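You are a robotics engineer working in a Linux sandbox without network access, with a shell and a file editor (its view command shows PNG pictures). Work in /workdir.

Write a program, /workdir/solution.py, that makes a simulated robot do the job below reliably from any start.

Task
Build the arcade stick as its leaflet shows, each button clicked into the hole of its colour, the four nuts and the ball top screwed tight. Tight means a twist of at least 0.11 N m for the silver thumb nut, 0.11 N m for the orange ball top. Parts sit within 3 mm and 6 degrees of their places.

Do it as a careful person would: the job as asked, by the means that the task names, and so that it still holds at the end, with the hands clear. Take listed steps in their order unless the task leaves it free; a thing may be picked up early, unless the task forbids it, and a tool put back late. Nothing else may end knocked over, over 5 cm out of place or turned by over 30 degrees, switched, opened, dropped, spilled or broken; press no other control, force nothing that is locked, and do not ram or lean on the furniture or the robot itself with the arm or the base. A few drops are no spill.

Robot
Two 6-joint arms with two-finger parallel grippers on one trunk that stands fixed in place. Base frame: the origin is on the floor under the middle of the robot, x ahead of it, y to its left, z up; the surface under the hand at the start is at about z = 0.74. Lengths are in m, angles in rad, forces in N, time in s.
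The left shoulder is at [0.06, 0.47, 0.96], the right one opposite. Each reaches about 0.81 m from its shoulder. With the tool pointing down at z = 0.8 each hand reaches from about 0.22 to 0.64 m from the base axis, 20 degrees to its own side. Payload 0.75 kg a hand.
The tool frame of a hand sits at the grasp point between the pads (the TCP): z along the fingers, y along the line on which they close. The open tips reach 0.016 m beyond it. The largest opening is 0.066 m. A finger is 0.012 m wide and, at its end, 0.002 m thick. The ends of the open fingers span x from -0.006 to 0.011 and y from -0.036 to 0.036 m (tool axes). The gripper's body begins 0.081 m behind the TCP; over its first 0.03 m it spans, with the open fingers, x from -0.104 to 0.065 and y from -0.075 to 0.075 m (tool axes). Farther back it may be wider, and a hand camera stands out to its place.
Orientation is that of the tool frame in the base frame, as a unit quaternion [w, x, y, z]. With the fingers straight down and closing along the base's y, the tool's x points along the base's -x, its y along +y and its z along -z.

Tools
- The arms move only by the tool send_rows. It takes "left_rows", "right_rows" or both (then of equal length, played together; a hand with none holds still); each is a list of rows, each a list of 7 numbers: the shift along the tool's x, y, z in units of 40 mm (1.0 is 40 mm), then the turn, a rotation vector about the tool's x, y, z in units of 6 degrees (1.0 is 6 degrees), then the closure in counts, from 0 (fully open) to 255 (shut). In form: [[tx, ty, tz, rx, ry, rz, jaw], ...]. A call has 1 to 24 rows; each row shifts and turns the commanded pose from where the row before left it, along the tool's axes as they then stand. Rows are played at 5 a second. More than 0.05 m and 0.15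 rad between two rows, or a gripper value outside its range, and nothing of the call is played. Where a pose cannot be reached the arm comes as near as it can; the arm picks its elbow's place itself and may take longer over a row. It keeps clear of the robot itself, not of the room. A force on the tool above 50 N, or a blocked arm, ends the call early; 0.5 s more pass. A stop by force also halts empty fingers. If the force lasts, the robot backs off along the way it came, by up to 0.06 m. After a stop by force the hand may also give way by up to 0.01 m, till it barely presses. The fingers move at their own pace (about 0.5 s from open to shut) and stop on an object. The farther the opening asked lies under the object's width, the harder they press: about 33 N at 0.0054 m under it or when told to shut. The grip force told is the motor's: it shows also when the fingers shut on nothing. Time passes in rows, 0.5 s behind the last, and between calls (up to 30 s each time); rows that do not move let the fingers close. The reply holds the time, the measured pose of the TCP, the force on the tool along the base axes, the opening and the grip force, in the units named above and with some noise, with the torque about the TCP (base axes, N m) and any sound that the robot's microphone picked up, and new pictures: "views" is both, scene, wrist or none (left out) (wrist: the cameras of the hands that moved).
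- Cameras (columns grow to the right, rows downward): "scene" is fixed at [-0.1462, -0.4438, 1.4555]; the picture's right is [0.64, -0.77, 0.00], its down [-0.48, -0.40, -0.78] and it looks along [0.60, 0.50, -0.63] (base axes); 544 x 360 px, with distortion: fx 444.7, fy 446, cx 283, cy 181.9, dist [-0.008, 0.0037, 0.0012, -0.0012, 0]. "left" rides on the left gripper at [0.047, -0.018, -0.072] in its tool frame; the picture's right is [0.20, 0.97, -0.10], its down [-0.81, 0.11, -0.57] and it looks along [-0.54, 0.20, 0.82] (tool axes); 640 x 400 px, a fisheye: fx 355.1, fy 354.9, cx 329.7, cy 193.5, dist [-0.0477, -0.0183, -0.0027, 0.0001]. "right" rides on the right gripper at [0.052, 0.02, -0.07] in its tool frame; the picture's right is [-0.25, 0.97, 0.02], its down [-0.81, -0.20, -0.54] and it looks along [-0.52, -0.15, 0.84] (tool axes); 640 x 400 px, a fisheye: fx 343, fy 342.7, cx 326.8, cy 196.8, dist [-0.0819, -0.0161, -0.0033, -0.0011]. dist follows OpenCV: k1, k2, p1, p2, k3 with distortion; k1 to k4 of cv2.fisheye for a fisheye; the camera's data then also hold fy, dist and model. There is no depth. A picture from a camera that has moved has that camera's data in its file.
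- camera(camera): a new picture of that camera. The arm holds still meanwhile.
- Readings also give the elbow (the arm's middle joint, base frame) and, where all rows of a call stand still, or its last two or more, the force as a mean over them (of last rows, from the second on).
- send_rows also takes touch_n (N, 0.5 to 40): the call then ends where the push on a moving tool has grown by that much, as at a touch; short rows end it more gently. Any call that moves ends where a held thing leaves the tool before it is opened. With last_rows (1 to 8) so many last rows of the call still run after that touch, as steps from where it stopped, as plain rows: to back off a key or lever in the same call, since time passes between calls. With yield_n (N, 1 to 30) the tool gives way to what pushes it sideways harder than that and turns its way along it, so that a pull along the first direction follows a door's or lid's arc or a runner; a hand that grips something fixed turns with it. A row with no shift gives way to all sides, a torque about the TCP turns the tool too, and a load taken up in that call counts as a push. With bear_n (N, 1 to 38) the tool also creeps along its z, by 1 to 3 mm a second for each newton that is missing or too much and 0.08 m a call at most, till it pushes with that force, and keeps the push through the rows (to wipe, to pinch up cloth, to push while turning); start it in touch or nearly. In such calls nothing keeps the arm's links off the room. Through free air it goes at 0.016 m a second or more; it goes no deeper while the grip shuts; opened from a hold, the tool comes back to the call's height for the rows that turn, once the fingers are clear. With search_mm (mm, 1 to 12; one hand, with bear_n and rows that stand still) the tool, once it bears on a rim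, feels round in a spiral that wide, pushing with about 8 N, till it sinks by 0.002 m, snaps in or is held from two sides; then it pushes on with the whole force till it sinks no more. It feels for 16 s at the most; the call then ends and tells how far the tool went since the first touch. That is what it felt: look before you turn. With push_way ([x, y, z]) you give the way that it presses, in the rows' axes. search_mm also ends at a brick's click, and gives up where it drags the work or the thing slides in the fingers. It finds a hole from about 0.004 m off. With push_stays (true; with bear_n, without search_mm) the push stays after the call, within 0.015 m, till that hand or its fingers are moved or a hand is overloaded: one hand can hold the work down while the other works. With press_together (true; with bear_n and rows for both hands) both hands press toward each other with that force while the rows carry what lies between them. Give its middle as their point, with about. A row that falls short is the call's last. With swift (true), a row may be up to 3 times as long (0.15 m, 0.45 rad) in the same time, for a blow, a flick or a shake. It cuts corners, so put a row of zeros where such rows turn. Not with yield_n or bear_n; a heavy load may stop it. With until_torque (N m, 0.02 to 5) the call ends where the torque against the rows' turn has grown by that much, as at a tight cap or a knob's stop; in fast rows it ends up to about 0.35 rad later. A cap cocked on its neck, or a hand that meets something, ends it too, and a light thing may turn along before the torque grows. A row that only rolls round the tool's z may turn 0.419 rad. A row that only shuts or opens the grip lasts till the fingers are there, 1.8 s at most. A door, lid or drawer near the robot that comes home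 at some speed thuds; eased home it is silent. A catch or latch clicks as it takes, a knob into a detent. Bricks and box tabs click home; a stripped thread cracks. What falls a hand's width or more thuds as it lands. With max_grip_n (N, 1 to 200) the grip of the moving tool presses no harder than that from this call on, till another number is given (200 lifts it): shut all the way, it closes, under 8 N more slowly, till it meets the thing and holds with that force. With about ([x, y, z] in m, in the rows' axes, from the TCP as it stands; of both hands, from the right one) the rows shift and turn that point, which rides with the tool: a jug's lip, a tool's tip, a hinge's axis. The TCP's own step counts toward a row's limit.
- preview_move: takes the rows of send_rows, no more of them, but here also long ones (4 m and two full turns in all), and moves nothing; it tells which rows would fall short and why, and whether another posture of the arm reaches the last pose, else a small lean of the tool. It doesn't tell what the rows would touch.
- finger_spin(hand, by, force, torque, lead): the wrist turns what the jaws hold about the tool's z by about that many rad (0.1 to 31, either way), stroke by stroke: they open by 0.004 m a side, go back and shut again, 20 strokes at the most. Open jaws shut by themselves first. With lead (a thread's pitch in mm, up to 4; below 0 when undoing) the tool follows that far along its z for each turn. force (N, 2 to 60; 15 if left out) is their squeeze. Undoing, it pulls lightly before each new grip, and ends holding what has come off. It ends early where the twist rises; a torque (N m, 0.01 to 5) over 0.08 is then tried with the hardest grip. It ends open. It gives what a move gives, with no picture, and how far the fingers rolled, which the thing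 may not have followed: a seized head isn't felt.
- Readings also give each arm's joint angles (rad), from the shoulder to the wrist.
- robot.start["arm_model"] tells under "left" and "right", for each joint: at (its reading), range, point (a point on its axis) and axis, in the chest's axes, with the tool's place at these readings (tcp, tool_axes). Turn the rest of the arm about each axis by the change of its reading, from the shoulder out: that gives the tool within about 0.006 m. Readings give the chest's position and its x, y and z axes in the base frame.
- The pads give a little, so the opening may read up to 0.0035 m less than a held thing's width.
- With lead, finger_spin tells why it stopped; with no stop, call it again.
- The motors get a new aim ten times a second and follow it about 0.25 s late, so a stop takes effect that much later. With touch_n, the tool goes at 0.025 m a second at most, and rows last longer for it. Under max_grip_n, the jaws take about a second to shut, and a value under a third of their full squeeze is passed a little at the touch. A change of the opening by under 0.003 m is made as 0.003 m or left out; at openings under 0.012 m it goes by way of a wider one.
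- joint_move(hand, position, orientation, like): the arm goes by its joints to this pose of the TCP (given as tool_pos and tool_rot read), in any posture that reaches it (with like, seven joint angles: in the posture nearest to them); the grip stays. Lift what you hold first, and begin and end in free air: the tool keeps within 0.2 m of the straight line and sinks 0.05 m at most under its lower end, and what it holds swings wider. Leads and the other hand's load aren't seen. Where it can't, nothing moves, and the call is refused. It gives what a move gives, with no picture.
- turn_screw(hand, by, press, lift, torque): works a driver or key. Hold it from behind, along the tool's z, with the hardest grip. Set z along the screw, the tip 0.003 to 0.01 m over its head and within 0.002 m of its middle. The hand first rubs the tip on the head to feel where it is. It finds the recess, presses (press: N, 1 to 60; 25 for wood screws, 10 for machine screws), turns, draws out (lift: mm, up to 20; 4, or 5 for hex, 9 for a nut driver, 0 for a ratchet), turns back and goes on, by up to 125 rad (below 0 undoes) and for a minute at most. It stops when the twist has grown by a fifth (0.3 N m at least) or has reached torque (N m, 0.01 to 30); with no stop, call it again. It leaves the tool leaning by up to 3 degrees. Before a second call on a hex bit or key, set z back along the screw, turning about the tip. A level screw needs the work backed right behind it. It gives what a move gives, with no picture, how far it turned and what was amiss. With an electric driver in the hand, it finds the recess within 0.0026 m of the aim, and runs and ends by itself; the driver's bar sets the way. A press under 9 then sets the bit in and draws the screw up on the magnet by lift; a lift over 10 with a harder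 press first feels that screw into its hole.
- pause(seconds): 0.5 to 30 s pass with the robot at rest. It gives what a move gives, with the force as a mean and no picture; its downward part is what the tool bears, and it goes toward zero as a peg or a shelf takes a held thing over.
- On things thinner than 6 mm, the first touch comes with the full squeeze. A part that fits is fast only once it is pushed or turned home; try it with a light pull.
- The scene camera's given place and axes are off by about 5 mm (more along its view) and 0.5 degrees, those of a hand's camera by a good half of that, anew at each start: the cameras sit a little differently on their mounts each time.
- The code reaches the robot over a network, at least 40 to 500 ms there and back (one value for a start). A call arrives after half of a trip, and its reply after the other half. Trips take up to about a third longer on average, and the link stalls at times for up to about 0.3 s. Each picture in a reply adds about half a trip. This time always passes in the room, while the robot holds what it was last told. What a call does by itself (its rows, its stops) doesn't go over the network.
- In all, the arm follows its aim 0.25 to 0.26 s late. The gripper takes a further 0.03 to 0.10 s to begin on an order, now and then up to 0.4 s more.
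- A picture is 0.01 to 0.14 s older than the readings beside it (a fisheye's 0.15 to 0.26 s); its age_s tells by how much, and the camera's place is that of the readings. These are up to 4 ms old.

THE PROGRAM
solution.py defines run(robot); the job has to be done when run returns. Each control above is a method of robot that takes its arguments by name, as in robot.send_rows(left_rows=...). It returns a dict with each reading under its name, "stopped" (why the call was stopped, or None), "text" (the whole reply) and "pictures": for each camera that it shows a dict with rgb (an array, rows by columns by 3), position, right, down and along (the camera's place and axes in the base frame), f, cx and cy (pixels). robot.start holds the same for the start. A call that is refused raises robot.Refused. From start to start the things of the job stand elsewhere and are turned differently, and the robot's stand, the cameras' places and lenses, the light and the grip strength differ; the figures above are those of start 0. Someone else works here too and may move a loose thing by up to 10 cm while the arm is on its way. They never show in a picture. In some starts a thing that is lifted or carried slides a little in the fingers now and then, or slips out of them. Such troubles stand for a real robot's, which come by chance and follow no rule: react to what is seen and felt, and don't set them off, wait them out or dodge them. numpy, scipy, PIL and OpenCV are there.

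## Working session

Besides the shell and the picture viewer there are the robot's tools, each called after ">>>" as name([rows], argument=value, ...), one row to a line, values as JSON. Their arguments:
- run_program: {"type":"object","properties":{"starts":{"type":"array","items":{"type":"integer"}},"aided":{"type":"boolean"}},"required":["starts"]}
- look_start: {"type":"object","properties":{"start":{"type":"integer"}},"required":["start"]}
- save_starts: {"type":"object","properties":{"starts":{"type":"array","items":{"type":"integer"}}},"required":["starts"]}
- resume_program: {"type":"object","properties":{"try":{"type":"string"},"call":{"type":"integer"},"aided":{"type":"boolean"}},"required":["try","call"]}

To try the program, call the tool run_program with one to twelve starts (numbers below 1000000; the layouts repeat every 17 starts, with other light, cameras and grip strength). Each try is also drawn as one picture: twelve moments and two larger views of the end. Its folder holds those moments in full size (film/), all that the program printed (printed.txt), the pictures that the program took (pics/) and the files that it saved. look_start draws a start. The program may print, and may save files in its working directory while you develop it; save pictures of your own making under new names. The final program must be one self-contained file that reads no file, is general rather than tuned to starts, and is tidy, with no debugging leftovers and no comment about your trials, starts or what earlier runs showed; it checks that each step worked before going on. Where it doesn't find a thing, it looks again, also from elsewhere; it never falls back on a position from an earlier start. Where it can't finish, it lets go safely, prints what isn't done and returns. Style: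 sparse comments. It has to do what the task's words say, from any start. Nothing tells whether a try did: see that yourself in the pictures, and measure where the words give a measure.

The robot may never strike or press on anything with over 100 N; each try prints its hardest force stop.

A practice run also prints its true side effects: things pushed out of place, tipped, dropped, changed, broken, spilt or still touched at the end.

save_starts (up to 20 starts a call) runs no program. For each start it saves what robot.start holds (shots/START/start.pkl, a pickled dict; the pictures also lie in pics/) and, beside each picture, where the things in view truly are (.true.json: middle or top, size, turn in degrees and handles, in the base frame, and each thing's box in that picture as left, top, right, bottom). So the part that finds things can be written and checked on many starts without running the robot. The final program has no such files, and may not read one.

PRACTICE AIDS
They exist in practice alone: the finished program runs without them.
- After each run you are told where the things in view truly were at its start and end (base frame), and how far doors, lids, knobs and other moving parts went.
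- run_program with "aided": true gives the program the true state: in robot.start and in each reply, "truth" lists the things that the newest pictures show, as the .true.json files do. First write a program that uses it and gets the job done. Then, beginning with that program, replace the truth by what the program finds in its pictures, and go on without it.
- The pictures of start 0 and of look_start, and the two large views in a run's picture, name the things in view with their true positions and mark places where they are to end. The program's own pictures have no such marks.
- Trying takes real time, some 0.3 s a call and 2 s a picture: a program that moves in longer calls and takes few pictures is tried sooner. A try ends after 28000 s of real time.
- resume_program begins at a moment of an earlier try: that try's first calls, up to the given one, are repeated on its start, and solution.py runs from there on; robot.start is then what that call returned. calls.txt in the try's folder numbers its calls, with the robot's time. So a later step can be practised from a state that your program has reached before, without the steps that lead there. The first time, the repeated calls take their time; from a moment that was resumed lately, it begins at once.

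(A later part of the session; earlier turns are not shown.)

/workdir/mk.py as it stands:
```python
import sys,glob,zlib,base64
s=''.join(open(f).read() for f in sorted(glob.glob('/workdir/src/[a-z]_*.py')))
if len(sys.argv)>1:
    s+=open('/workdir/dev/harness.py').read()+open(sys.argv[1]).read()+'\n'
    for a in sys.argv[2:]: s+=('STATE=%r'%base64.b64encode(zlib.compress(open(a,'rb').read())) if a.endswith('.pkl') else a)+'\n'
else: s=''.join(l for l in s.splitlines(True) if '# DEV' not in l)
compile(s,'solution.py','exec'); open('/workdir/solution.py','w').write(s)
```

```bash
cd /workdir && cat src/l_job.py src/k_strokes.py
```

```text
PRESSES = (12, 24, 32, 39, 45)
# After each look, two tries to enter a part: how widely to rub, and how far ahead of the seen place (mm).
TRIES = vec(((1.5, 0), (2.5, 0)), ((2, -0.8), (2.5, 1)), ((3, -2), (3, 2))) * MM


class Step:
    """A part's place on the case, and the heights (mm) above it at which it meets its guide and is let go."""

    def __init__(self, kind, place, level, entry, release):
        self.kind, self.place, self.entry, self.release = kind, vec(*place, level), entry * UP, release * UP
        self.thing, self.done = None, False

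    @property
    def placed(self):
        return self.thing is not None and self.thing.seat is not None


def leaflet():
    """The steps stage by stage; within a stage the order is free."""
    top = RIM + PLATE
    buttons = [Step(colour, place, top - 20.3, 20.3, 11.2) for colour, place in HOLES]
    return [[Step("board", PINS, PIN_BED, 10, 0)], [Step("lever", SEAT, FLOOR, 10, 0)],
            [Step("panel", (0, 0), RIM, 13.5, 0)], [Step("nut", stud, top, 10.5, 4.5) for stud in STUDS[::-1]],
            buttons[:8], buttons[8:], [Step("sleeve", SEAT, FLOOR + COLLAR_TOP, 34.5, 20)],
            [Step("washer", SEAT, top, 27.5, 8)], [Step("ball", SEAT, FLOOR + SHOULDER, 10, 5)]]


class Job(Hands):
    def __init__(self, robot):
        super().__init__(robot)
        self.stages, self.astray = leaflet(), False

    def build(self):
        for attempt in range(3):
            try:
                if self.world.backdrop is None:
                    self.survey()
            except SETBACKS:
                if attempt == 2:
                    raise
        for stage in self.stages:
            waiting, troubles, upset = [step for step in stage if not step.done], 0, None
            while waiting:
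                try:
                    if upset is not None:
                        self.recover(upset.kind)
                    upset = None
                    checkpoint(self)  # DEV
                    self.mount(waiting[0])
                    waiting.pop(0).done = True
                except SETBACKS as trouble:
                    print(f"Setback: {trouble}")
                    setback(self, trouble)  # DEV
                    troubles, upset = troubles + 1, upset or waiting[0]
                    self.astray |= type(trouble) is not Trouble
                    if troubles > 9 + len(stage):
                        raise
                    if troubles % 3 == 0:
                        waiting.append(waiting.pop(0))

    def mount(self, step):
        for arm in self.arms:
            arm.check_step()
        if not step.placed:
            step.thing = self.bring(step)
        if step.kind in BUTTONS:
            self.click(step.thing)
        elif step.kind in SCREWED:
            self.screw(step.thing)
        else:
            self.inspect(step.thing)

    def empty_hands(self):
        """Takes back what is still held to where it came from, and lifts the fingers clear."""
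        arm = self.busy
        if arm is not None and arm.holding:
            arm.move(arm.drawn_in(arm.tool + 0.04 * UP), pace=0.015)
            self.put_down(arm, arm.origin)
        elif arm is not None:
            if arm.load is not None:
                arm.load.pose, arm.load, self.astray = arm.origin, None, True
            self.let_go(arm)

    def recover(self, kind):
        if self.busy is not None:
            self.poor_views.append(self.busy.last_view.pose.p)
        self.empty_hands()
        if self.astray:
            kinds = BUTTONS if kind in BUTTONS else (kind,)
            vacant = [step for step in sum(self.stages, []) if step.kind in kinds and not step.placed]
            self.look_around(kind, [Pose(step.place * self.world.size) for step in vacant])
            self.astray = False

    def retire(self):
        for _ in range(3):
            try:
                self.empty_hands()
                return self.engage(None)
            except SETBACKS as trouble:
                print(f"Setback: {trouble}")

    def bring(self, step):
        """Puts a part of the step's kind on its seat, unless one has fallen there."""
        world, seat = self.world, Pose(step.place * self.world.size)
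        things = [thing for thing in world.of_kind(step.kind) if thing.seat is None]
        if not things:
            raise Astray(f"no loose {step.kind} was found")
        for thing in things:
            off = (world.case.pose @ seat).inv @ thing.pose
            askew = wrap(off.yaw, 2 * np.pi / SYMMETRY.get(step.kind, 360))
            if norm(off.p[:2]) < 3 * MM and off.p[2] < (step.release[2] + 3) * MM and max(off.tilt, abs(askew)) < 0.1:
                thing.seat = flat_pose(seat.p, off.yaw - askew)
                return thing
        in_the_way = [thing for thing in things if norm((thing.middle - world.case.pose(seat.p))[:2]) < 0.03]
        leg = self.fetch(in_the_way or things, world.case.pose @ seat + step.release * world.size)
        thing, seat = leg.arm.load, Pose(seat.p, world.case.pose.R.T @ leg.end.R)
        leg.arm.fitted = thing
        self.lower(leg.arm, seat, step.entry * world.size, step.release * world.size)
        self.let_go(leg.arm)
        thing.seat, thing.pose, thing.just_placed, thing.twists = seat, world.case.pose @ seat, True, ()
        return thing

    def lower(self, arm, seat, entry, release):
        """Lines the load up over its seat by sight and lowers it past the height at which it meets its guide."""
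        world, thing, deep = self.world, arm.load, (release - entry)[2] + 3 * MM
        # The sleeve and the washer have to pass the shaft's threaded tip before they meet their guide.
        rises = {"sleeve": vec(14, 4), "washer": vec(17, 5)}.get(thing.kind, vec(4)) * MM

        def mouth():
            place = world.case.pose @ seat + entry
            return arm.leant_in(place @ arm.hold.inv, place.p)

        def height():
            off = arm.tool(FINGERTIP) - mouth()(FINGERTIP)
            log('  at', off / MM, round((mouth() @ arm.hold).tilt / DEG))  # DEV
            if norm(off[:2]) > 9 * MM:
                raise Trouble(f"the {thing.name} did not get over its place")
            return off[2]

        for tries in TRIES:
            if thing is world.panel:
                self.travel(arm, mouth() + 0.045 * UP)
                self.check_hold(arm, arm.look())
            else:
                view = self.view_work(arm, world.case.pose(seat.p), mouth())
                self.check_hold(arm, view)
                world.follow_work(view, thing)
            self.travel(arm, mouth() + max(0.014, rises[0] + 4 * MM) * UP)
            for width, ahead in tries:
                goal = mouth() + ahead * unit(np.cross(mouth().R[:, 1], UP))
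                for rise in rises:
                    arm.reach(goal + rise * UP, 1.2 * MM, 2)
                    height()  # DEV
                arm.move(goal - MM * UP, pace=0.004, free=False, push=1.5)
                if height() > -2.8 * MM:
                    arm.rub(goal, width)
                if height() < -MM:
                    arm.move(goal - entry + release, pace=0.004, free=False, push=2)
                    if height() > deep - 0.9 * MM:
                        arm.rub(goal, width)
                    if height() < deep:
                        return
                arm.move(goal + 8 * MM * UP, pace=0.01)
        raise Trouble(f"the {thing.name} did not go in")

    def click(self, thing):
        """Presses a button with the shut fingertips, harder and harder, until it is heard to snap in."""
        arm, goal = plan_press(self.world, self.arms, thing, self.busy)
        arm.jaw, arm.fitted = 4 * MM, thing
        self.travel(arm, goal + 0.014 * UP)
        arm.reach(goal + 5 * MM * UP, 2 * MM, 2)
        for force in PRESSES:
            off = arm.tool(FINGERTIP) - goal(FINGERTIP)
            if not -9 * MM < off[2] < 12 * MM:
                break
            reply = arm.move(goal, pace=0.004, free=False, push=force)
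            off = arm.tool(FINGERTIP) - goal(FINGERTIP)
            log('  pressed', force, off / MM, reply[arm.side + '_force'], round((np.pi - goal.tilt) / DEG))  # DEV
            if thing.clicked or max(norm(off[:2]), off[2]) > 5 * MM or norm(reply[arm.side + "_force"]) > 42:
                break
        arm.move(goal + (0.02 + max(off[2], 0)) * UP, pace=0.01)
        if not -9 * MM < off[2] < 5 * MM:
            thing.seat = None
            raise Astray(f"the {thing.name} is not in its hole")
        # A button that has twice borne the hardest press without a sound was home already.
        thing.presses += abs(off).max() < 5 * MM
        if not thing.clicked and thing.presses < 2:
            raise Trouble(f"the {thing.name} did not click")

    def screw(self, thing):
        world, strokes = self.world, Strokes(self.world, self.arms, thing)
        arm, known, thing.just_placed = strokes.arm, thing.just_placed, False
        arm.jaw = strokes.grip.opening
        if not known:
            world.follow_work(self.view_work(arm, thing.pose.p, strokes.midway))
        self.travel(arm, strokes.start + 8 * MM * UP)
        arm.reach(strokes.start, 1.5 * MM)
        strokes.run_down()
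        print(f"The {thing.name} is tight at {strokes.tighten():.2f} N m.")
        self.let_go(arm)
        world.follow_work(self.view_work(arm, thing.pose.p, arm.tool))

    def inspect(self, thing):
        arm = min(self.arms, key=lambda arm: norm(arm.shoulder - thing.middle) + 0.08 * (arm is not self.busy))
        arm.jaw = WIDEST
        if not self.world.seated(self.view_work(arm, thing.middle), thing):
            thing.seat = None
            raise Astray(f"the {thing.name} does not sit in its place")


def run(robot):
    job = Job(robot)
    try:
        job.build()
    except SETBACKS as trouble:
        print(f"Giving up: {trouble}")
    job.retire()
    undone = [step.kind for step in sum(job.stages, []) if not step.done]
    print("Not done: " + ", ".join(undone) if undone else "The arcade stick is assembled.")


# For each threaded part: its pitch, its free turns, and the squeeze (N) for running it down and for tightening it.
THREADS = {"nut": (0.8 * MM, 5.1, 11, 200), "ball": (1.0 * MM, 4.9, 10, 19)}
RESISTING, TIGHT_ENOUGH, TIGHT, FULL_SQUEEZE = 0.1, 0.14, 0.22, 30


class Strokes:
    """Turns a threaded part clockwise between the fingertips, with a new grip whenever the wrist is at its end."""

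    def __init__(self, world, arms, thing):
        self.world, self.thing, self.home = world, thing, thing.pose.p
        self.arm, self.grip, self.yaw, self.sweep = plan_strokes(world, arms, thing)
        self.pitch, turns, self.light, self.firm = THREADS[thing.kind]
        self.ahead, self.angle, self.held = thing.just_placed * turns * 2 * np.pi, 0.0, None
        log('STROKES', self.arm.side, self.grip.lean / DEG, self.sweep); self.total = 0  # DEV

    def frame(self, angle):
        rise = self.pitch * max(self.ahead - angle, 0) / (2 * np.pi)
        return flat_pose(self.world.case.pose(self.thing.seat.p) + rise * UP, self.yaw - angle)

    @property
    def start(self):
        return self.frame(0) @ self.grip.tool

    @property
    def midway(self):
        return self.frame(self.sweep / 2) @ self.grip.tool

    def follow(self):
        """The case creeps on the mat, but the part is always midway between the pads."""
        across, pad = self.arm.tool.R[:, 1] * FLAT, self.arm.tool(self.grip.pad)
        self.world.put_work(self.world.face.pose + across * (across @ (pad - self.thing.pose.p)))

    def swing(self, end, tool, row, drift=0 * UP, **options):
        angles, self.angle = np.linspace(self.angle, end, int(abs(end - self.angle) / row) + 2)[1:], end
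        poses = [self.frame(angle) @ tool + drift * angle / self.sweep for angle in angles]
        return self.arm.move(*poses, pace=1, swift=True, **options)

    def take(self, squeeze):
        arm, thing = self.arm, self.thing
        if self.angle:
            self.follow()
            self.ahead -= self.angle
            self.total += self.angle  # DEV
            self.swing(0, self.grip.tool, 0.3 if self.grip.lean else 0.42, jaw=self.grip.opening)
            log('  back', self.start.inv(arm.tool.p) / MM)  # DEV
            if norm(arm.tool.p - self.start.p) > 3.5 * MM:
                arm.reach(self.start, 2.5 * MM, 2)
        arm.grip(0, max_grip_n=squeeze)
        if abs(arm.opening + MM - self.grip.width) > 4 * MM:
            thing.seat = None
            raise Astray(f"the {thing.name} is not on its thread")
        self.follow()
        self.held = self.frame(0).inv @ arm.tool

    def turn_by(self, angle):
        """Turns the part on, drawing the case a little toward where it stood; gives the twist at the wrist."""
        drift = 0.15 * (self.home - self.thing.pose.p) * FLAT
        reply = self.swing(min(self.angle + angle, self.sweep), self.held, 0.2 if self.grip.lean else 0.42, drift,
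                           free=False)
        log('  swing', self.total, self.angle, (self.frame(self.angle) @ self.held).inv(self.arm.tool.p) / MM, reply[self.arm.side + '_finger_force'], reply[self.arm.side + '_moment'][2], (self.thing.pose.p - self.home)[:2] / MM, self.arm.opening / MM)  # DEV
        return reply[self.arm.side + "_moment"][2]

    def run_down(self):
        """The light grip slips if the part seats early; meanwhile the wrist's own drag shows."""
        while self.ahead - self.angle > 0.3:
            self.take(self.light)
            self.arm.drags.append(self.turn_by(self.ahead))

    def tighten(self):
        """Turns on in short steps, since a twist fades once the hand rests; pads that keep slipping lower the aim."""
        thing, drag, twist = self.thing, np.median(self.arm.drags), 0.0
        for _ in range(round(12 * np.pi / self.sweep)):
            self.take(self.firm)
            while self.angle < self.sweep - 0.04:
                twist = self.turn_by(0.07 if twist > RESISTING else 0.3) - drag
                if twist < RESISTING:
                    continue
                thing.twists += (twist,)
                if min(twist, sum(thing.twists[-3:]) / 3) > max(TIGHT - 0.005 * len(thing.twists), TIGHT_ENOUGH):
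                    return twist
                if twist < TIGHT and self.firm < FULL_SQUEEZE:
                    self.firm *= 1.2
                    self.arm.grip(0, max_grip_n=self.firm)
        raise Trouble(f"the {thing.name} did not get tight")
```

```bash
cd /workdir && cat src/j_hands.py src/h_arm.py
```

```text
# Where each hand looks from: x, y, z, then yaw, lean and roll in degrees.
LOOKOUTS = {
    "left": ((.28, .4, .99, 0, -10, 0), (.44, .38, .98, 0, 0, 0), (.53, .22, .97, -10, 10, 0),
             (.43, .1, .96, -10, 0, 0), (.27, .12, .98, 0, -10, 0), (.45, .2, .95, 70, 0, 0),
             (.33, .3, .88, -20, 25, 0), (.35, .33, .96, -85, 5, 0), (.52, .2, .93, -80, 10, 15),
             (.5, .48, .94, -90, 0, 0)),
    "right": ((.28, -.32, .98, 0, -10, 0), (.44, -.33, .98, 0, 0, 0), (.53, -.2, .97, 0, 10, 0),
              (.42, -.06, .96, 10, 0, 0), (.27, -.05, .98, 0, -10, 0), (.4, -.12, .95, -70, 0, 0),
              (.33, -.22, .88, 25, 25, 0), (.33, -.27, .96, 85, 5, 0), (.52, -.06, .93, 80, 15, -15),
              (.53, -.3, .94, 90, 0, 0))}
DETOURS = np.array([(0, 0, 0, 0, 0, 0), (-.02, .04, -.015, 15, 0, 0), (-.01, -.04, -.015, -15, 8, 0)])


def lookout(x, y, z, yaw, lean, roll):
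    pose = hand_pose((x, y, z), yaw * DEG, lean * DEG)
    return pose @ Pose(R=turn(-EX * roll * DEG))


class Hands:
    """Looking, fetching and carrying with two arms, one at a time."""

    def __init__(self, robot):
        self.arms = [Arm(robot, side) for side in ("left", "right")]
        self.world, self.busy, self.tours, self.poor_views = World(), None, 0, []

    def rest(self, arm):
        return hand_pose(arm.shoulder + vec(0.28, 0, 0.01), 0)

    def tour(self, arm):
        """Pictures from all of an arm's lookouts, which lie a little elsewhere each time."""
        poses = [arm.drawn_in(lookout(*(spot + DETOURS[self.tours % len(DETOURS)]))) for spot in LOOKOUTS[arm.side]]
        arm.jaw, views = WIDEST, []
        arm.jump(poses[0])
        for pose in poses:
            if arm.margins(pose).min() > -0.1:
                arm.move(pose, pose)
                views.append(arm.look())
        arm.move(self.rest(arm))
        return views

    def survey(self):
        self.arms[0].jump(self.rest(self.arms[0]))
        views = []
        for arm in self.arms[::-1]:
            own = self.tour(arm)
            arm.find_mount(own)
            for view in own:
                arm.settle(view)
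                view.mask_fingers()
            balance(arm, own)
            views += own
        self.tours += 1
        if not self.world.take_stock(views):
            raise Trouble("the case or the panel was not found")
        log('survey', len(self.world.things), self.world.scale, [arm.offsets / DEG for arm in self.arms])  # DEV

    def look_around(self, kind, seats):
        self.engage(None)
        self.world.review([view for arm in self.arms for view in self.tour(arm)], kind, seats)
        self.tours += 1
        log('looked around', [(t.kind, (t.pose.p / MM).round().tolist(), round(t.pose.tilt / DEG)) for t in self.world.of_kind(kind) if t.seat is None], len(self.world.things))  # DEV

    def engage(self, arm):
        """Sends the other arm to its rest."""
        if self.busy not in (None, arm):
            self.travel(self.busy, self.rest(self.busy))
        self.busy = arm

    def travel(self, arm, goal):
        """Goes to a pose over the things in between, as low as is safe."""
        self.engage(arm)
        room, goal = Room(self.world, arm.load), arm.drawn_in(goal)
        if arm.margins(goal).min() < -0.15:
            raise Trouble(f"the {arm.side} arm cannot bend that way")
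        for rise in np.arange(0, 0.16, 0.012):
            height = max(arm.tool.p[2], goal.p[2]) + rise
            over = [arm.drawn_in(pose + UP * (height - pose.p[2])) for pose in (arm.tool, goal)]
            if room.clear(arm, [arm.forward(q + arm.offsets) for q in arm.course(*over, 0.012)], 12 * MM):
                break
        if not arm.in_step:
            arm.move(over[0])
            arm.jump(over[0])
        stairs = [goal + UP * step for step in (0.024, 0.01) if goal.p[2] + step < height - 5 * MM]
        arm.move(*over, over[1], *stairs, goal)

    def look_at(self, arm, point, marks, like, distance):
        """Looks at a point from where many of the marks show, with the hand turned nearly like the given pose."""
        room, outlook, options = Room(self.world, arm.load), arm.outlook(), []
        yaws = np.r_[like.yaw + np.pi + vec(-80, -40, 0, 40, 80) * DEG, heading(point - arm.shoulder)]
        turns = [like.R] + [hand_pose(point, yaw, lean * DEG).R for yaw in yaws for lean in (-20, -5, 10, 25, 40)]
        for R, farther, aside in itertools.product(turns, (1, 1.25, 1.6), (-0.6, 0, 0.6)):
            pose = arm.gaze(R, point, distance * farther, aside)
            share = np.average(outlook.sample(pose.inv(marks)[None])[1][0], weights=(norm(marks - point) + 0.04) ** -2)
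            grazing = max(0.6 - unit(pose(arm.mount.p) - point)[2], 0)
            poor = sum(norm(pose(arm.mount.p) - eye) < 0.03 for eye in self.poor_views)
            effort = norm(turn_of(R @ like.R.T)) + 8 * norm(pose.p - like.p)
            options.append((0.3 / (share + 0.02) + 5 * grazing + poor + effort, pose))
        for _, pose in sorted(options, key=first):
            if np.isfinite(strain(arm, pose)) and room.clear(arm, [pose], 10 * MM):
                self.travel(arm, pose)
                return arm.look()
        raise Trouble(f"the {arm.side} hand has no free view")

    def view_work(self, arm, point, like=None):
        """Looks at a point of the work: closely with the hand nearly like a given pose, or else widely."""
        face, distance = self.world.face, 0.15 if like else 0.2
        like = like or arm.gaze(hand_pose(point, heading(point - arm.shoulder), 12 * DEG).R, point, distance)
        return self.look_at(arm, point, face.pose(face.shape.lines[::3, 0]), like, distance)

    def pick(self, arm, thing, grip):
        world, shape, arm.jaw = self.world, thing.shape, grip.opening
        world.misses.append(thing.pose @ grip.tool)
        view = self.look_at(arm, (thing.middle + thing.pose(grip.point)) / 2, np.vstack(thing.solids),
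                            thing.pose @ grip.tool, 0.12 + shape.height / 2 + shape.radius / 3)
        world.refind(view, thing)
        goal = thing.squared @ grip.tool
        sunk = world.floor_under(thing) - goal(finger_solids(0)[0])[:, 2].min()
        goal += UP * max(sunk, 0)
        self.travel(arm, goal + 7 * MM * UP)
        arm.reach(goal, (1.2 if thing.kind in SCREWED else 1.8) * MM)
        if (arm.tool.p - goal.p)[2] > 4 * MM:
            raise Astray(f"the fingers did not get down to the {thing.name}")
        if sunk > 0:
            arm.move(goal - MM * UP, pace=0.004, free=False, push=2)
        arm.grip(0, max_grip_n=200)
        log('gripped', thing.kind, arm.opening / MM, grip.width / MM, goal.inv(arm.tool.p) / MM)  # DEV
        if abs(arm.opening + 1.5 * MM - grip.width) > 4 * MM + grip.width * abs(np.sin(2 * grip.skew)) / 2:
            raise Astray(f"the fingers missed the {thing.name}")
        hold = arm.tool.inv @ thing.pose
        if not grip.skew:
            hold = hold.turned(turn_onto(hold.axis, unit(hold.axis * (EX + UP))), hold(grip.point))
        for lift in (0.018, 0.03):
            arm.move(goal + lift * UP, pace=0.01, free=False)
            log('   rose', (arm.tool.p - goal.p) / MM)  # DEV
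            if (arm.tool.p - goal.p)[2] > lift / 4:
                break
        else:
            raise Astray(f"the {thing.name} did not come up")
        arm.load, arm.hold, arm.grasp, arm.origin = thing, hold - EY * hold(grip.point)[1], grip, thing.squared
        arm.move(goal + 0.035 * UP, pace=0.015)
        world.misses.pop()
        self.check_hold(arm, arm.look())

    def check_hold(self, arm, view):
        """Sees how the load sits in the fingers; a slip or a swivel is believed only where it fits clearly better."""
        thing = arm.load
        thing.pose = view.tool @ arm.hold
        frame = flat_pose(thing.pose(arm.grasp.point), heading(view.tool.R[:, 1]))

        def loose(axis, angles, swivel):
            poses = [thing.pose.turned(turn(axis * angle), frame.p) for angle in angles]
            slack = [0.5 * MM, 3 * MM, 3 * MM, swivel, swivel / 3, 0.05]
            return max((Fit([view], thing.shape, pose, slack, (16, 10, 6, 4, 2), frame) for pose in poses), key=merit)

        firm = Fit([view], thing.shape, thing.pose, [0.3 * MM, MM, 0.3 * MM, 0.002, 0.002, 0.02], (8, 5, 3, 2), frame)
        slid = loose(thing.pose.axis, (0, -0.5, 0.5) if thing.kind == "lever" else (0,), 0.03)
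        receded = abs((slid.pose(arm.grasp.point) - frame.p) @ unit(frame.p - view.pose.p))
        fit = slid if slid.support > firm.support + 0.08 + 0.035 * receded / MM else firm
        if fit.support < 0.45:
            swung = loose(view.tool.R[:, 1], np.linspace(-0.9, 0.9, 10), 0.1)
            log('   swung', swung.support, fit.support, turn_of(swung.pose.R @ thing.pose.R.T) / DEG)  # DEV
            fit = swung if swung.support > 0.6 else fit
        note('hold', view, thing, fit, firm.support, slid.support)  # DEV
        if fit.support > 0.45:
            thing.pose, arm.hold = fit.pose, view.tool.inv @ fit.pose

    def let_go(self, arm):
        """The fingers may be late to open, so the hand rises only in a call of its own."""
        if arm.load is not None:
            arm.load.pose, arm.load = arm.tool @ arm.hold, None
        if arm.jaw < arm.opening - MM:
            arm.grip(min(arm.opening + 9 * MM, WIDEST))
        arm.move(arm.drawn_in(arm.tool + 0.03 * UP), pace=0.015)

    def put_down(self, arm, pose):
        thing, points, goal = arm.load, np.vstack(arm.load.shape.solids), pose @ arm.hold.inv
        if not np.isfinite(strain(arm, goal) + Room(self.world, thing).crowding(goal, arm.opening, 0.01)):
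            goal = pose @ arm.grasp.tool
        goal += UP * (pose(points)[:, 2].min() - (goal @ arm.hold)(points)[:, 2].min())
        goal += FLAT * (pose(thing.shape.middle) - (goal @ arm.hold)(thing.shape.middle))
        self.travel(arm, goal + 0.012 * UP)
        arm.reach(goal + 4 * MM * UP, 2 * MM, 2)
        arm.move(goal - 0.5 * MM * UP, pace=0.004, free=False, push=1.5)
        self.let_go(arm)
        thing.pose = pose + (thing.middle - pose(thing.shape.middle)) * FLAT

    def relay(self, arm, spot):
        """Puts the load down on a spot of the mat, after a look whether that is still bare."""
        solid, goal = spot(arm.load.shape.solids[0]) * FLAT + UP * self.world.level, spot @ arm.grasp.tool
        marks = np.vstack([solid.mean(0) + (solid - solid.mean(0)) * share for share in (0.2, 0.5, 0.75, 1)])
        self.world.misses.append(goal)
        view = self.look_at(arm, marks.mean(0), marks, goal, 0.13 + arm.grasp.point[2])
        self.check_hold(arm, view)
        rgb, free = self.world.clear_view(view).sample(marks[None])
        log('   bare', likeness("mat", rgb)[free].sum() / (free.sum() + 1e-9), free.mean())  # DEV
        if likeness("mat", rgb)[free].sum() < 0.7 * free.sum() - 1:
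            raise Astray(f"something lies where the {arm.load.name} was to be put down")
        self.put_down(arm, spot)
        self.world.misses.pop()

    def fetch(self, things, goal):
        """Gets one of these parts into a hand that can bring it to the goal; gives the last leg of the way."""
        for _ in range(4):
            leg, thing = min(((plan_leg(self.world, self.arms, thing, goal), thing) for thing in things),
                             key=lambda plan: plan[0].cost)
            if not np.isfinite(leg.cost):
                raise Astray(f"there is no way to bring the {thing.name} to its place")
            log('LEG', thing.kind, leg.arm.side, round(leg.grip.lean / DEG), leg.final, round(leg.grip.skew / DEG), leg.start.p / MM, leg.end.p / MM, leg.cost)  # DEV
            thing.pose, things = leg.start, [thing]
            self.pick(leg.arm, thing, leg.grip)
            if leg.final:
                return leg
            self.relay(leg.arm, leg.end)
        raise Trouble(f"the {things[0].name} did not get within reach")


WIDEST, PICTURE_AGE, WRIST_DRAG = 0.066, 0.35, 0.1
SAG = vec(0, -18, -8, 0, 0, 0) * 1e-3
FRICTION = vec(5.5, 13, 8, 2.5, 3, 6) * 1e-3
STIFFNESS = vec(43, 265, 227, 10.4, 60, 10.4)


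class Trouble(Exception):
    """A step did not work out and has to be looked at again."""


class Astray(Trouble):
    """Things may not be where they were believed to be."""


# A picture that shows too little can also make a fit break down.
SETBACKS = (Trouble, ValueError, IndexError, cv2.error)


class Arm(Linkage):
    """Moves one arm by true poses, aiming beyond them by what its soft joints are learnt to lag."""

    def __init__(self, robot, side):
        super().__init__(robot.start, side)
        self.robot, self.jaw, self.drags = robot, WIDEST, [WRIST_DRAG]
        self.load = self.hold = self.grasp = self.origin = self.last_view = self.fitted = None
        self.read(robot.start)
        self.lag = np.c_[SAG, FRICTION]
        self.lag_doubt = np.tile(np.diag([4e-3, 1e-3]) ** 2, (6, 1, 1))
        self.aim, self.in_step = self.q + SAG, False

    def read(self, reply):
        self.q, self.opening = self.inverse(self.told_tool(reply)), reply[self.side + "_width"]

    @property
    def tool(self):
        return self.forward(self.q + self.offsets)

    @property
    def holding(self):
        return self.load is not None and self.opening > 3 * MM

    def call(self, control, **arguments):
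        try:
            reply = getattr(self.robot, control)(**arguments)
        except self.robot.Refused as refusal:
            self.lose_step()
            raise Trouble(f"the {self.side} arm refused: {refusal}") from None
        self.read(reply)
        if self.fitted is not None:
            self.fitted.clicked |= any(sound in reply["text"].partition("heard")[2] for sound in ("snap", "click"))
        return reply

    def send(self, rows, **options):
        closure = int(np.clip(round(255 * (1 - self.jaw / WIDEST)), 0, 255))
        return self.call("send_rows", **{self.side + "_rows": [[*map(float, row), closure] for row in rows]}, **options)

    def lose_step(self):
        self.aim, self.in_step = self.q + self.lag[:, 0], False
        self.lag_doubt[:, 0, 0] += 0.01 ** 2

    def check_step(self):
        """Over many rows the robot's own aim drifts from the one reckoned here, which shows as a growing lag."""
        self.in_step &= abs(self.lag[:, 0] - SAG).max() < 0.014

    def jump(self, goal):
        """Goes there by the joints, after which the robot's own aim is known again."""
        aim = self.inverse(goal) - self.offsets + SAG
        pose = self.forward(aim)
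        self.call("joint_move", hand=self.side, position=pose.p.tolist(),
                  orientation=np.roll(Rotation.from_matrix(pose.R).as_quat(), 1).tolist(),
                  like=np.insert(aim * self.signs, 2, 0).tolist())
        self.aim, self.in_step, self.lag[:, 0] = aim, True, SAG

    def course(self, start, goal, pace):
        """Joint angles that take the tool along a straight line while the wrist's joints turn evenly."""
        ends = [self.inverse(pose) for pose in (start, goal)]
        count = int(max(norm(goal.p - start.p), 0.3 * abs(ends[1] - ends[0]).max()) / pace) + 1
        course = np.linspace(*ends, count + 1)[1:]
        for q, point in zip(course, np.linspace(start.p, goal.p, count + 1)[1:-1]):
            for free in (3, 3, 2, 2):
                tool, frames = self.frames(q)
                levers = np.cross(frames[:free, 1], tool.p - frames[:free, 0])
                q[:free] += np.linalg.lstsq(levers.T, point - tool.p, rcond=0.02)[0]
                q[2] = max(q[2], STRAIGHTEST)
        return course - self.offsets

    def rows_to(self, aim, swift):
        aim = np.clip(aim, JOINT_LOW - JOINT_SPARE, JOINT_HIGH + JOINT_SPARE)
        step = self.forward(self.aim).inv @ self.forward(aim)
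        count = int(max(norm(step.p) / 0.048, norm(turn_of(step.R)) / (0.43 if swift else 0.145))) + 1
        poses = [self.forward(q) for q in np.linspace(self.aim, aim, count + 1)]
        self.aim = aim
        steps = [a.inv @ b for a, b in zip(poses, poses[1:])]
        return [np.r_[step.p / 0.04, turn_of(step.R) / (6 * DEG)] for step in steps]

    def give(self, q, force):
        """How far the joints yield when the fingertips push with this force."""
        tool, frames = self.frames(q + self.offsets)
        return (np.cross(tool(FINGERTIP) - frames[:, 0], force) * frames[:, 1]).sum(1) / STIFFNESS

    def play(self, aims, jaw=None, **options):
        """Sends joint aims as rows, after setting the jaw if one is given."""
        rows = [row for aim in aims for row in self.rows_to(aim, "swift" in options)]
        if jaw is not None:
            self.jaw, rows = jaw, [np.zeros(6)] + rows
        for start in range(0, len(rows), 24):
            reply = self.send(rows[start:start + 24], **options)
            if reply["stopped"] or "short" in reply["text"]:
                self.lose_step()
                bumped = reply["stopped"] and "left the tool" not in reply["stopped"]
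                raise (Astray if bumped else Trouble)(f"the {self.side} arm: {reply['stopped'] or 'out of reach'}")
            if self.load is not None and not self.holding:
                raise Trouble(f"the {self.load.name} slipped out of the fingers")
        return reply

    def rub(self, goal, width):
        """While the arm bears down, the wrist alone sweeps the fingertips over a small square about the goal."""
        tool, frames = self.frames(self.q + self.offsets)
        levers = np.cross(frames[3:5, 1], tool(FINGERTIP) - frames[3:5, 0])[:, :2]
        middle, off = self.aim.copy(), goal(FINGERTIP) - tool(FINGERTIP)
        middle[3:5] = self.q[3:5] + self.lag[3:5, 0] + np.linalg.solve(levers.T, off[:2])
        slow = np.r_[-1, np.linspace(-1, 1, 20), -0.3, 0]
        fast = np.r_[0, np.resize([1, 1, -1, -1], 20), 0, 0]
        sweep = np.c_[slow, fast] * (width / norm(levers) + self.lag[3:5, 1])
        return self.play([middle + np.r_[0, 0, 0, turns, 0] for turns in sweep])

    def move(self, *goals, pace=0.04, free=True, push=0.0, **options):
        course = [q for a, b in zip((self.tool,) + goals, goals) for q in self.course(a, b, pace)]
        before, turning, way, aims = self.q, self.q, np.zeros(6), []
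        for q in course:
            moved = abs(q - turning) > 6e-4
            way, turning = np.where(moved, np.sign(q - turning), way), np.where(moved, q, turning)
            aims.append(q + self.lag[:, 0] + way * self.lag[:, 1])
        aims.insert(-1, aims[-1] - 0.5 * way * self.lag[:, 1])
        forces = np.linspace(0, push, int(push / 4 + 1.9))[1:]
        aims += [aims[-1] + self.give(course[-1], -UP * force) for force in forces]
        reply = self.play(aims, **options)
        if free:
            self.learn_lag(course[-1] - self.q, way, abs(course[-1] - before)[:5].max())
        return reply

    def reach(self, goal, tolerance, tries=4):
        """Comes down and outward on the goal, so that the friction repeats; a blocked try teaches no lag."""
        lag, hop = self.lag.copy(), goal + (5 * UP + 1.5 * unit((self.shoulder - goal(-HAND * UP)) * FLAT)) * MM
        for attempt in range(tries):
            if norm((self.tool(FINGERTIP) - goal(FINGERTIP)) / (tolerance, tolerance, 1.5 * MM)) < 1:
                break
            self.move(hop, hop, goal, pace=0.012)
            if (self.tool.p - goal.p)[2] > (4 if attempt else 9) * MM:
                self.lag = lag.copy()

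    def learn_lag(self, shortfall, way, travel):
        self.lag_doubt[:, 0, 0] += (8e-4 + 0.02 * min(travel, 0.3)) ** 2
        self.lag_doubt[:, 1, 1] += 1.5e-4 ** 2
        effect = np.c_[np.ones(6), way]
        spread = np.einsum("jab,jb->ja", self.lag_doubt, effect)
        gain = spread / ((spread * effect).sum(1) + (2e-3 + 0.02 * min(travel, 0.1)) ** 2)[:, None] * abs(way)[:, None]
        self.lag += gain * np.clip(shortfall, -0.015, 0.015)[:, None]
        self.lag[:, 1] = np.clip(self.lag[:, 1], 0.4 * FRICTION, 2 * FRICTION)
        self.lag_doubt -= gain[:, :, None] * spread[:, None, :]

    def grip(self, opening, **options):
        self.jaw = opening
        return self.send([np.zeros(6)], **options)

    def gaze(self, R, point, distance, aside=0.0):
        """The tool's pose, turned by R, that shows the point in the free band above the fingertips."""
        return Pose(point - R @ self.mount(distance * unit(vec(aside, -0.41, 1))), R)

    def look(self):
        time.sleep(PICTURE_AGE)
        view = self.view(self.robot.camera(camera=self.side)["pictures"][self.side], self.opening)
        view.mask_fingers()
        self.q, self.last_view = view.joints, view
        return view

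    def outlook(self):
        """A view in the tool's frame, to tell what the fingers and the load would hide."""
        view = copy.copy(self.last_view)
        view.tool, view.pose, view.opening = Pose(), self.mount, max(self.jaw, self.opening)
        view.mask_fingers()
        return view.without([self.hold(solid) for solid in self.load.shape.solids] if self.load else [], 3)


def hand_pose(point, yaw, lean=0.0):
    """Fingers down, the camera looking along yaw, the tips leaning that way by lean."""
    return Pose(point, turn(UP * yaw) @ turn(EY * (np.pi - lean)))
```

```bash
cd /workdir && export OMP_NUM_THREADS=1 && python3 mk.py dev/full.py && cat dev/harness.py && tail -8 solution.py; df -h /workdir | tail -1; du -sh runs
```

```text
import pickle, time, sys
np.set_printoptions(precision=2, suppress=True, linewidth=200)
class Tap:
    def __init__(s, robot):
        s.robot, s.start, s.Refused, s.n = robot, robot.start, robot.Refused, 0
        s.f = open('calls.pkl', 'wb'); s.dump('start', {}, robot.start); s.last = robot.start
    def dump(s, name, kw, r):
        r = dict(r); r['pictures'] = {k: dict(p, rgb=cv2.imencode('.png', np.asarray(p['rgb']), [16, 1])[1]) for k, p in (r.get('pictures') or {}).items()}
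        pickle.dump((name, kw, r), s.f); s.f.flush()
    def __getattr__(s, name):
        if name.startswith('__'): raise AttributeError(name)
        def f(**kw):
            s.n += 1
            try: r = getattr(s.robot, name)(**kw)
            except s.Refused as e: s.dump(name, kw, {'refused': str(e)}); raise
            s.dump(name, kw, r)
            if 'clock' in r: s.last = r
            if name != 'camera' and extra(r) not in ('', 'Done.'): log('      >>', name, extra(r)[:400])
            return r
        return f
    def __reduce__(s): return (dict, ())
def extra(r):
    return ' | '.join(l for l in r['text'].split('\n') if not l.startswith(('clock', 'left_', 'right_', 'chest', 'stops so far', 'hardest press', 'left joints', 'right joints')))
TAP = None; NOTE = [0]; T0 = time.time()
def log(*a):
    a = [round(float(x), 3) if isinstance(x, (float, np.floating)) else x for x in a]
    with open('log.txt', 'a') as f: print(f"{TAP.n}@{TAP.last['clock']:.0f}", *a, file=f)
def note(tag, view, thing, fit, *more):
    NOTE[0] += 1; s = 2
    im = cv2.resize(view.rgb.clip(0, 255).astype(np.uint8), None, fx=s, fy=s, interpolation=cv2.INTER_CUBIC)
    cs, _ = cv2.findContours(cv2.resize(view.free, None, fx=s, fy=s, interpolation=0), cv2.RETR_LIST, cv2.CHAIN_APPROX_SIMPLE); cv2.drawContours(im, cs, -1, (120, 120, 255), 1)
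    for u in (view.project(fit.pose(thing.shape.edges(fit.pose.inv(view.pose.p))[0])) + .5) * s - .5: cv2.circle(im, tuple((u * 16).astype(int).tolist()), 28, (255, 0, 255), -1, cv2.LINE_AA, 4)
    cv2.putText(im, f'{NOTE[0]} {tag} {thing.kind} {fit.support:.2f}', (10, 40), 0, 1.2, (255, 255, 0), 2)
    with open('notes.pkl', 'ab') as f: pickle.dump((NOTE[0], TAP.n, tag, thing.kind, (thing.pose.p, thing.pose.R), (fit.pose.p, fit.pose.R), (view.pose.p, view.pose.R), np.packbits(view.free)), f)
    cv2.imwrite(f'n{NOTE[0]:03d}.jpg', im[..., ::-1], [1, 80])
    log(f'   #{NOTE[0]}', tag, thing.kind, f'{fit.support:.2f}/{fit.share:.2f}', (fit.pose(thing.shape.middle) - thing.middle) / MM, (turn_of(fit.pose.R @ thing.pose.R.T) / DEG).round(1), *more)
def begin(robot, state=None):
    global TAP
    TAP = Tap(robot)
    if state is None: return Job(TAP)
    import base64, zlib
    TAP.n, NOTE[0], job = Unp(io.BytesIO(zlib.decompress(base64.b64decode(state)))).load()
    for a in job.arms: a.robot = TAP
    job.world.resize(1)
    return job
import io
class Pk(pickle.Pickler):
    def persistent_id(s, o): return o.__name__ if isinstance(o, type) and o.__module__ == Pose.__module__ else None
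class Unp(pickle.Unpickler):
    def persistent_load(s, n): return globals()[n]
def setback(job, e):
    import traceback
    log('SETBACK', e if isinstance(e, Trouble) else traceback.format_exc())
def checkpoint(job):
    for a in job.arms: a.last_view = copy.copy(a.last_view); a.last_view.rgb = np.zeros_like(a.last_view.rgb)
    keep, job.world.first_views = job.world.first_views, []
    with open(f'state{TAP.n}.pkl', 'wb') as f: Pk(f).dump((TAP.n, NOTE[0], job))
    job.world.first_views = keep
    log('CHECKPOINT', round(time.time() - T0))
STATE = None
def get(job, t, p, rest=0):
    W = job.world; seat = Pose(vec(*p) * W.size)
    for a in job.arms:
        if a.load is t:
            n = SYMMETRY.get(t.kind, 24); y = (W.case.pose.inv @ t.pose).yaw
            return a, getattr(job, 'seat', flat_pose(seat.p, y - wrap(y, 2 * np.pi / n)))
    a, job.seat = job.fetch(t, seat + rest * W.size * UP); job.seat = job.seat - rest * W.size * UP; checkpoint(job); return a, job.seat
def tr(name,z=.765):
    if 'truth' not in TAP.last: return ''
    r=TAP.camera(camera='scene'); return [(t['centre'],t['yaw'],t['tilt'],t['foot_top_z'][0]) for t in r['truth'] if any(n in t['name'] for n in name.split()) and t['centre'][2]>z]
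def run(robot):
    import traceback
    job=begin(robot,STATE)
    try: job.build()
    except Trouble as e: log('GIVING UP',e)
    except Exception: log('CRASH',traceback.format_exc()); return
    job.retire(); log('END',[s.kind for st in job.stages for s in st if not s.done],round(time.time()-T0))

/dev/vda        252G   25G   57G  31% /
22G	runs
```

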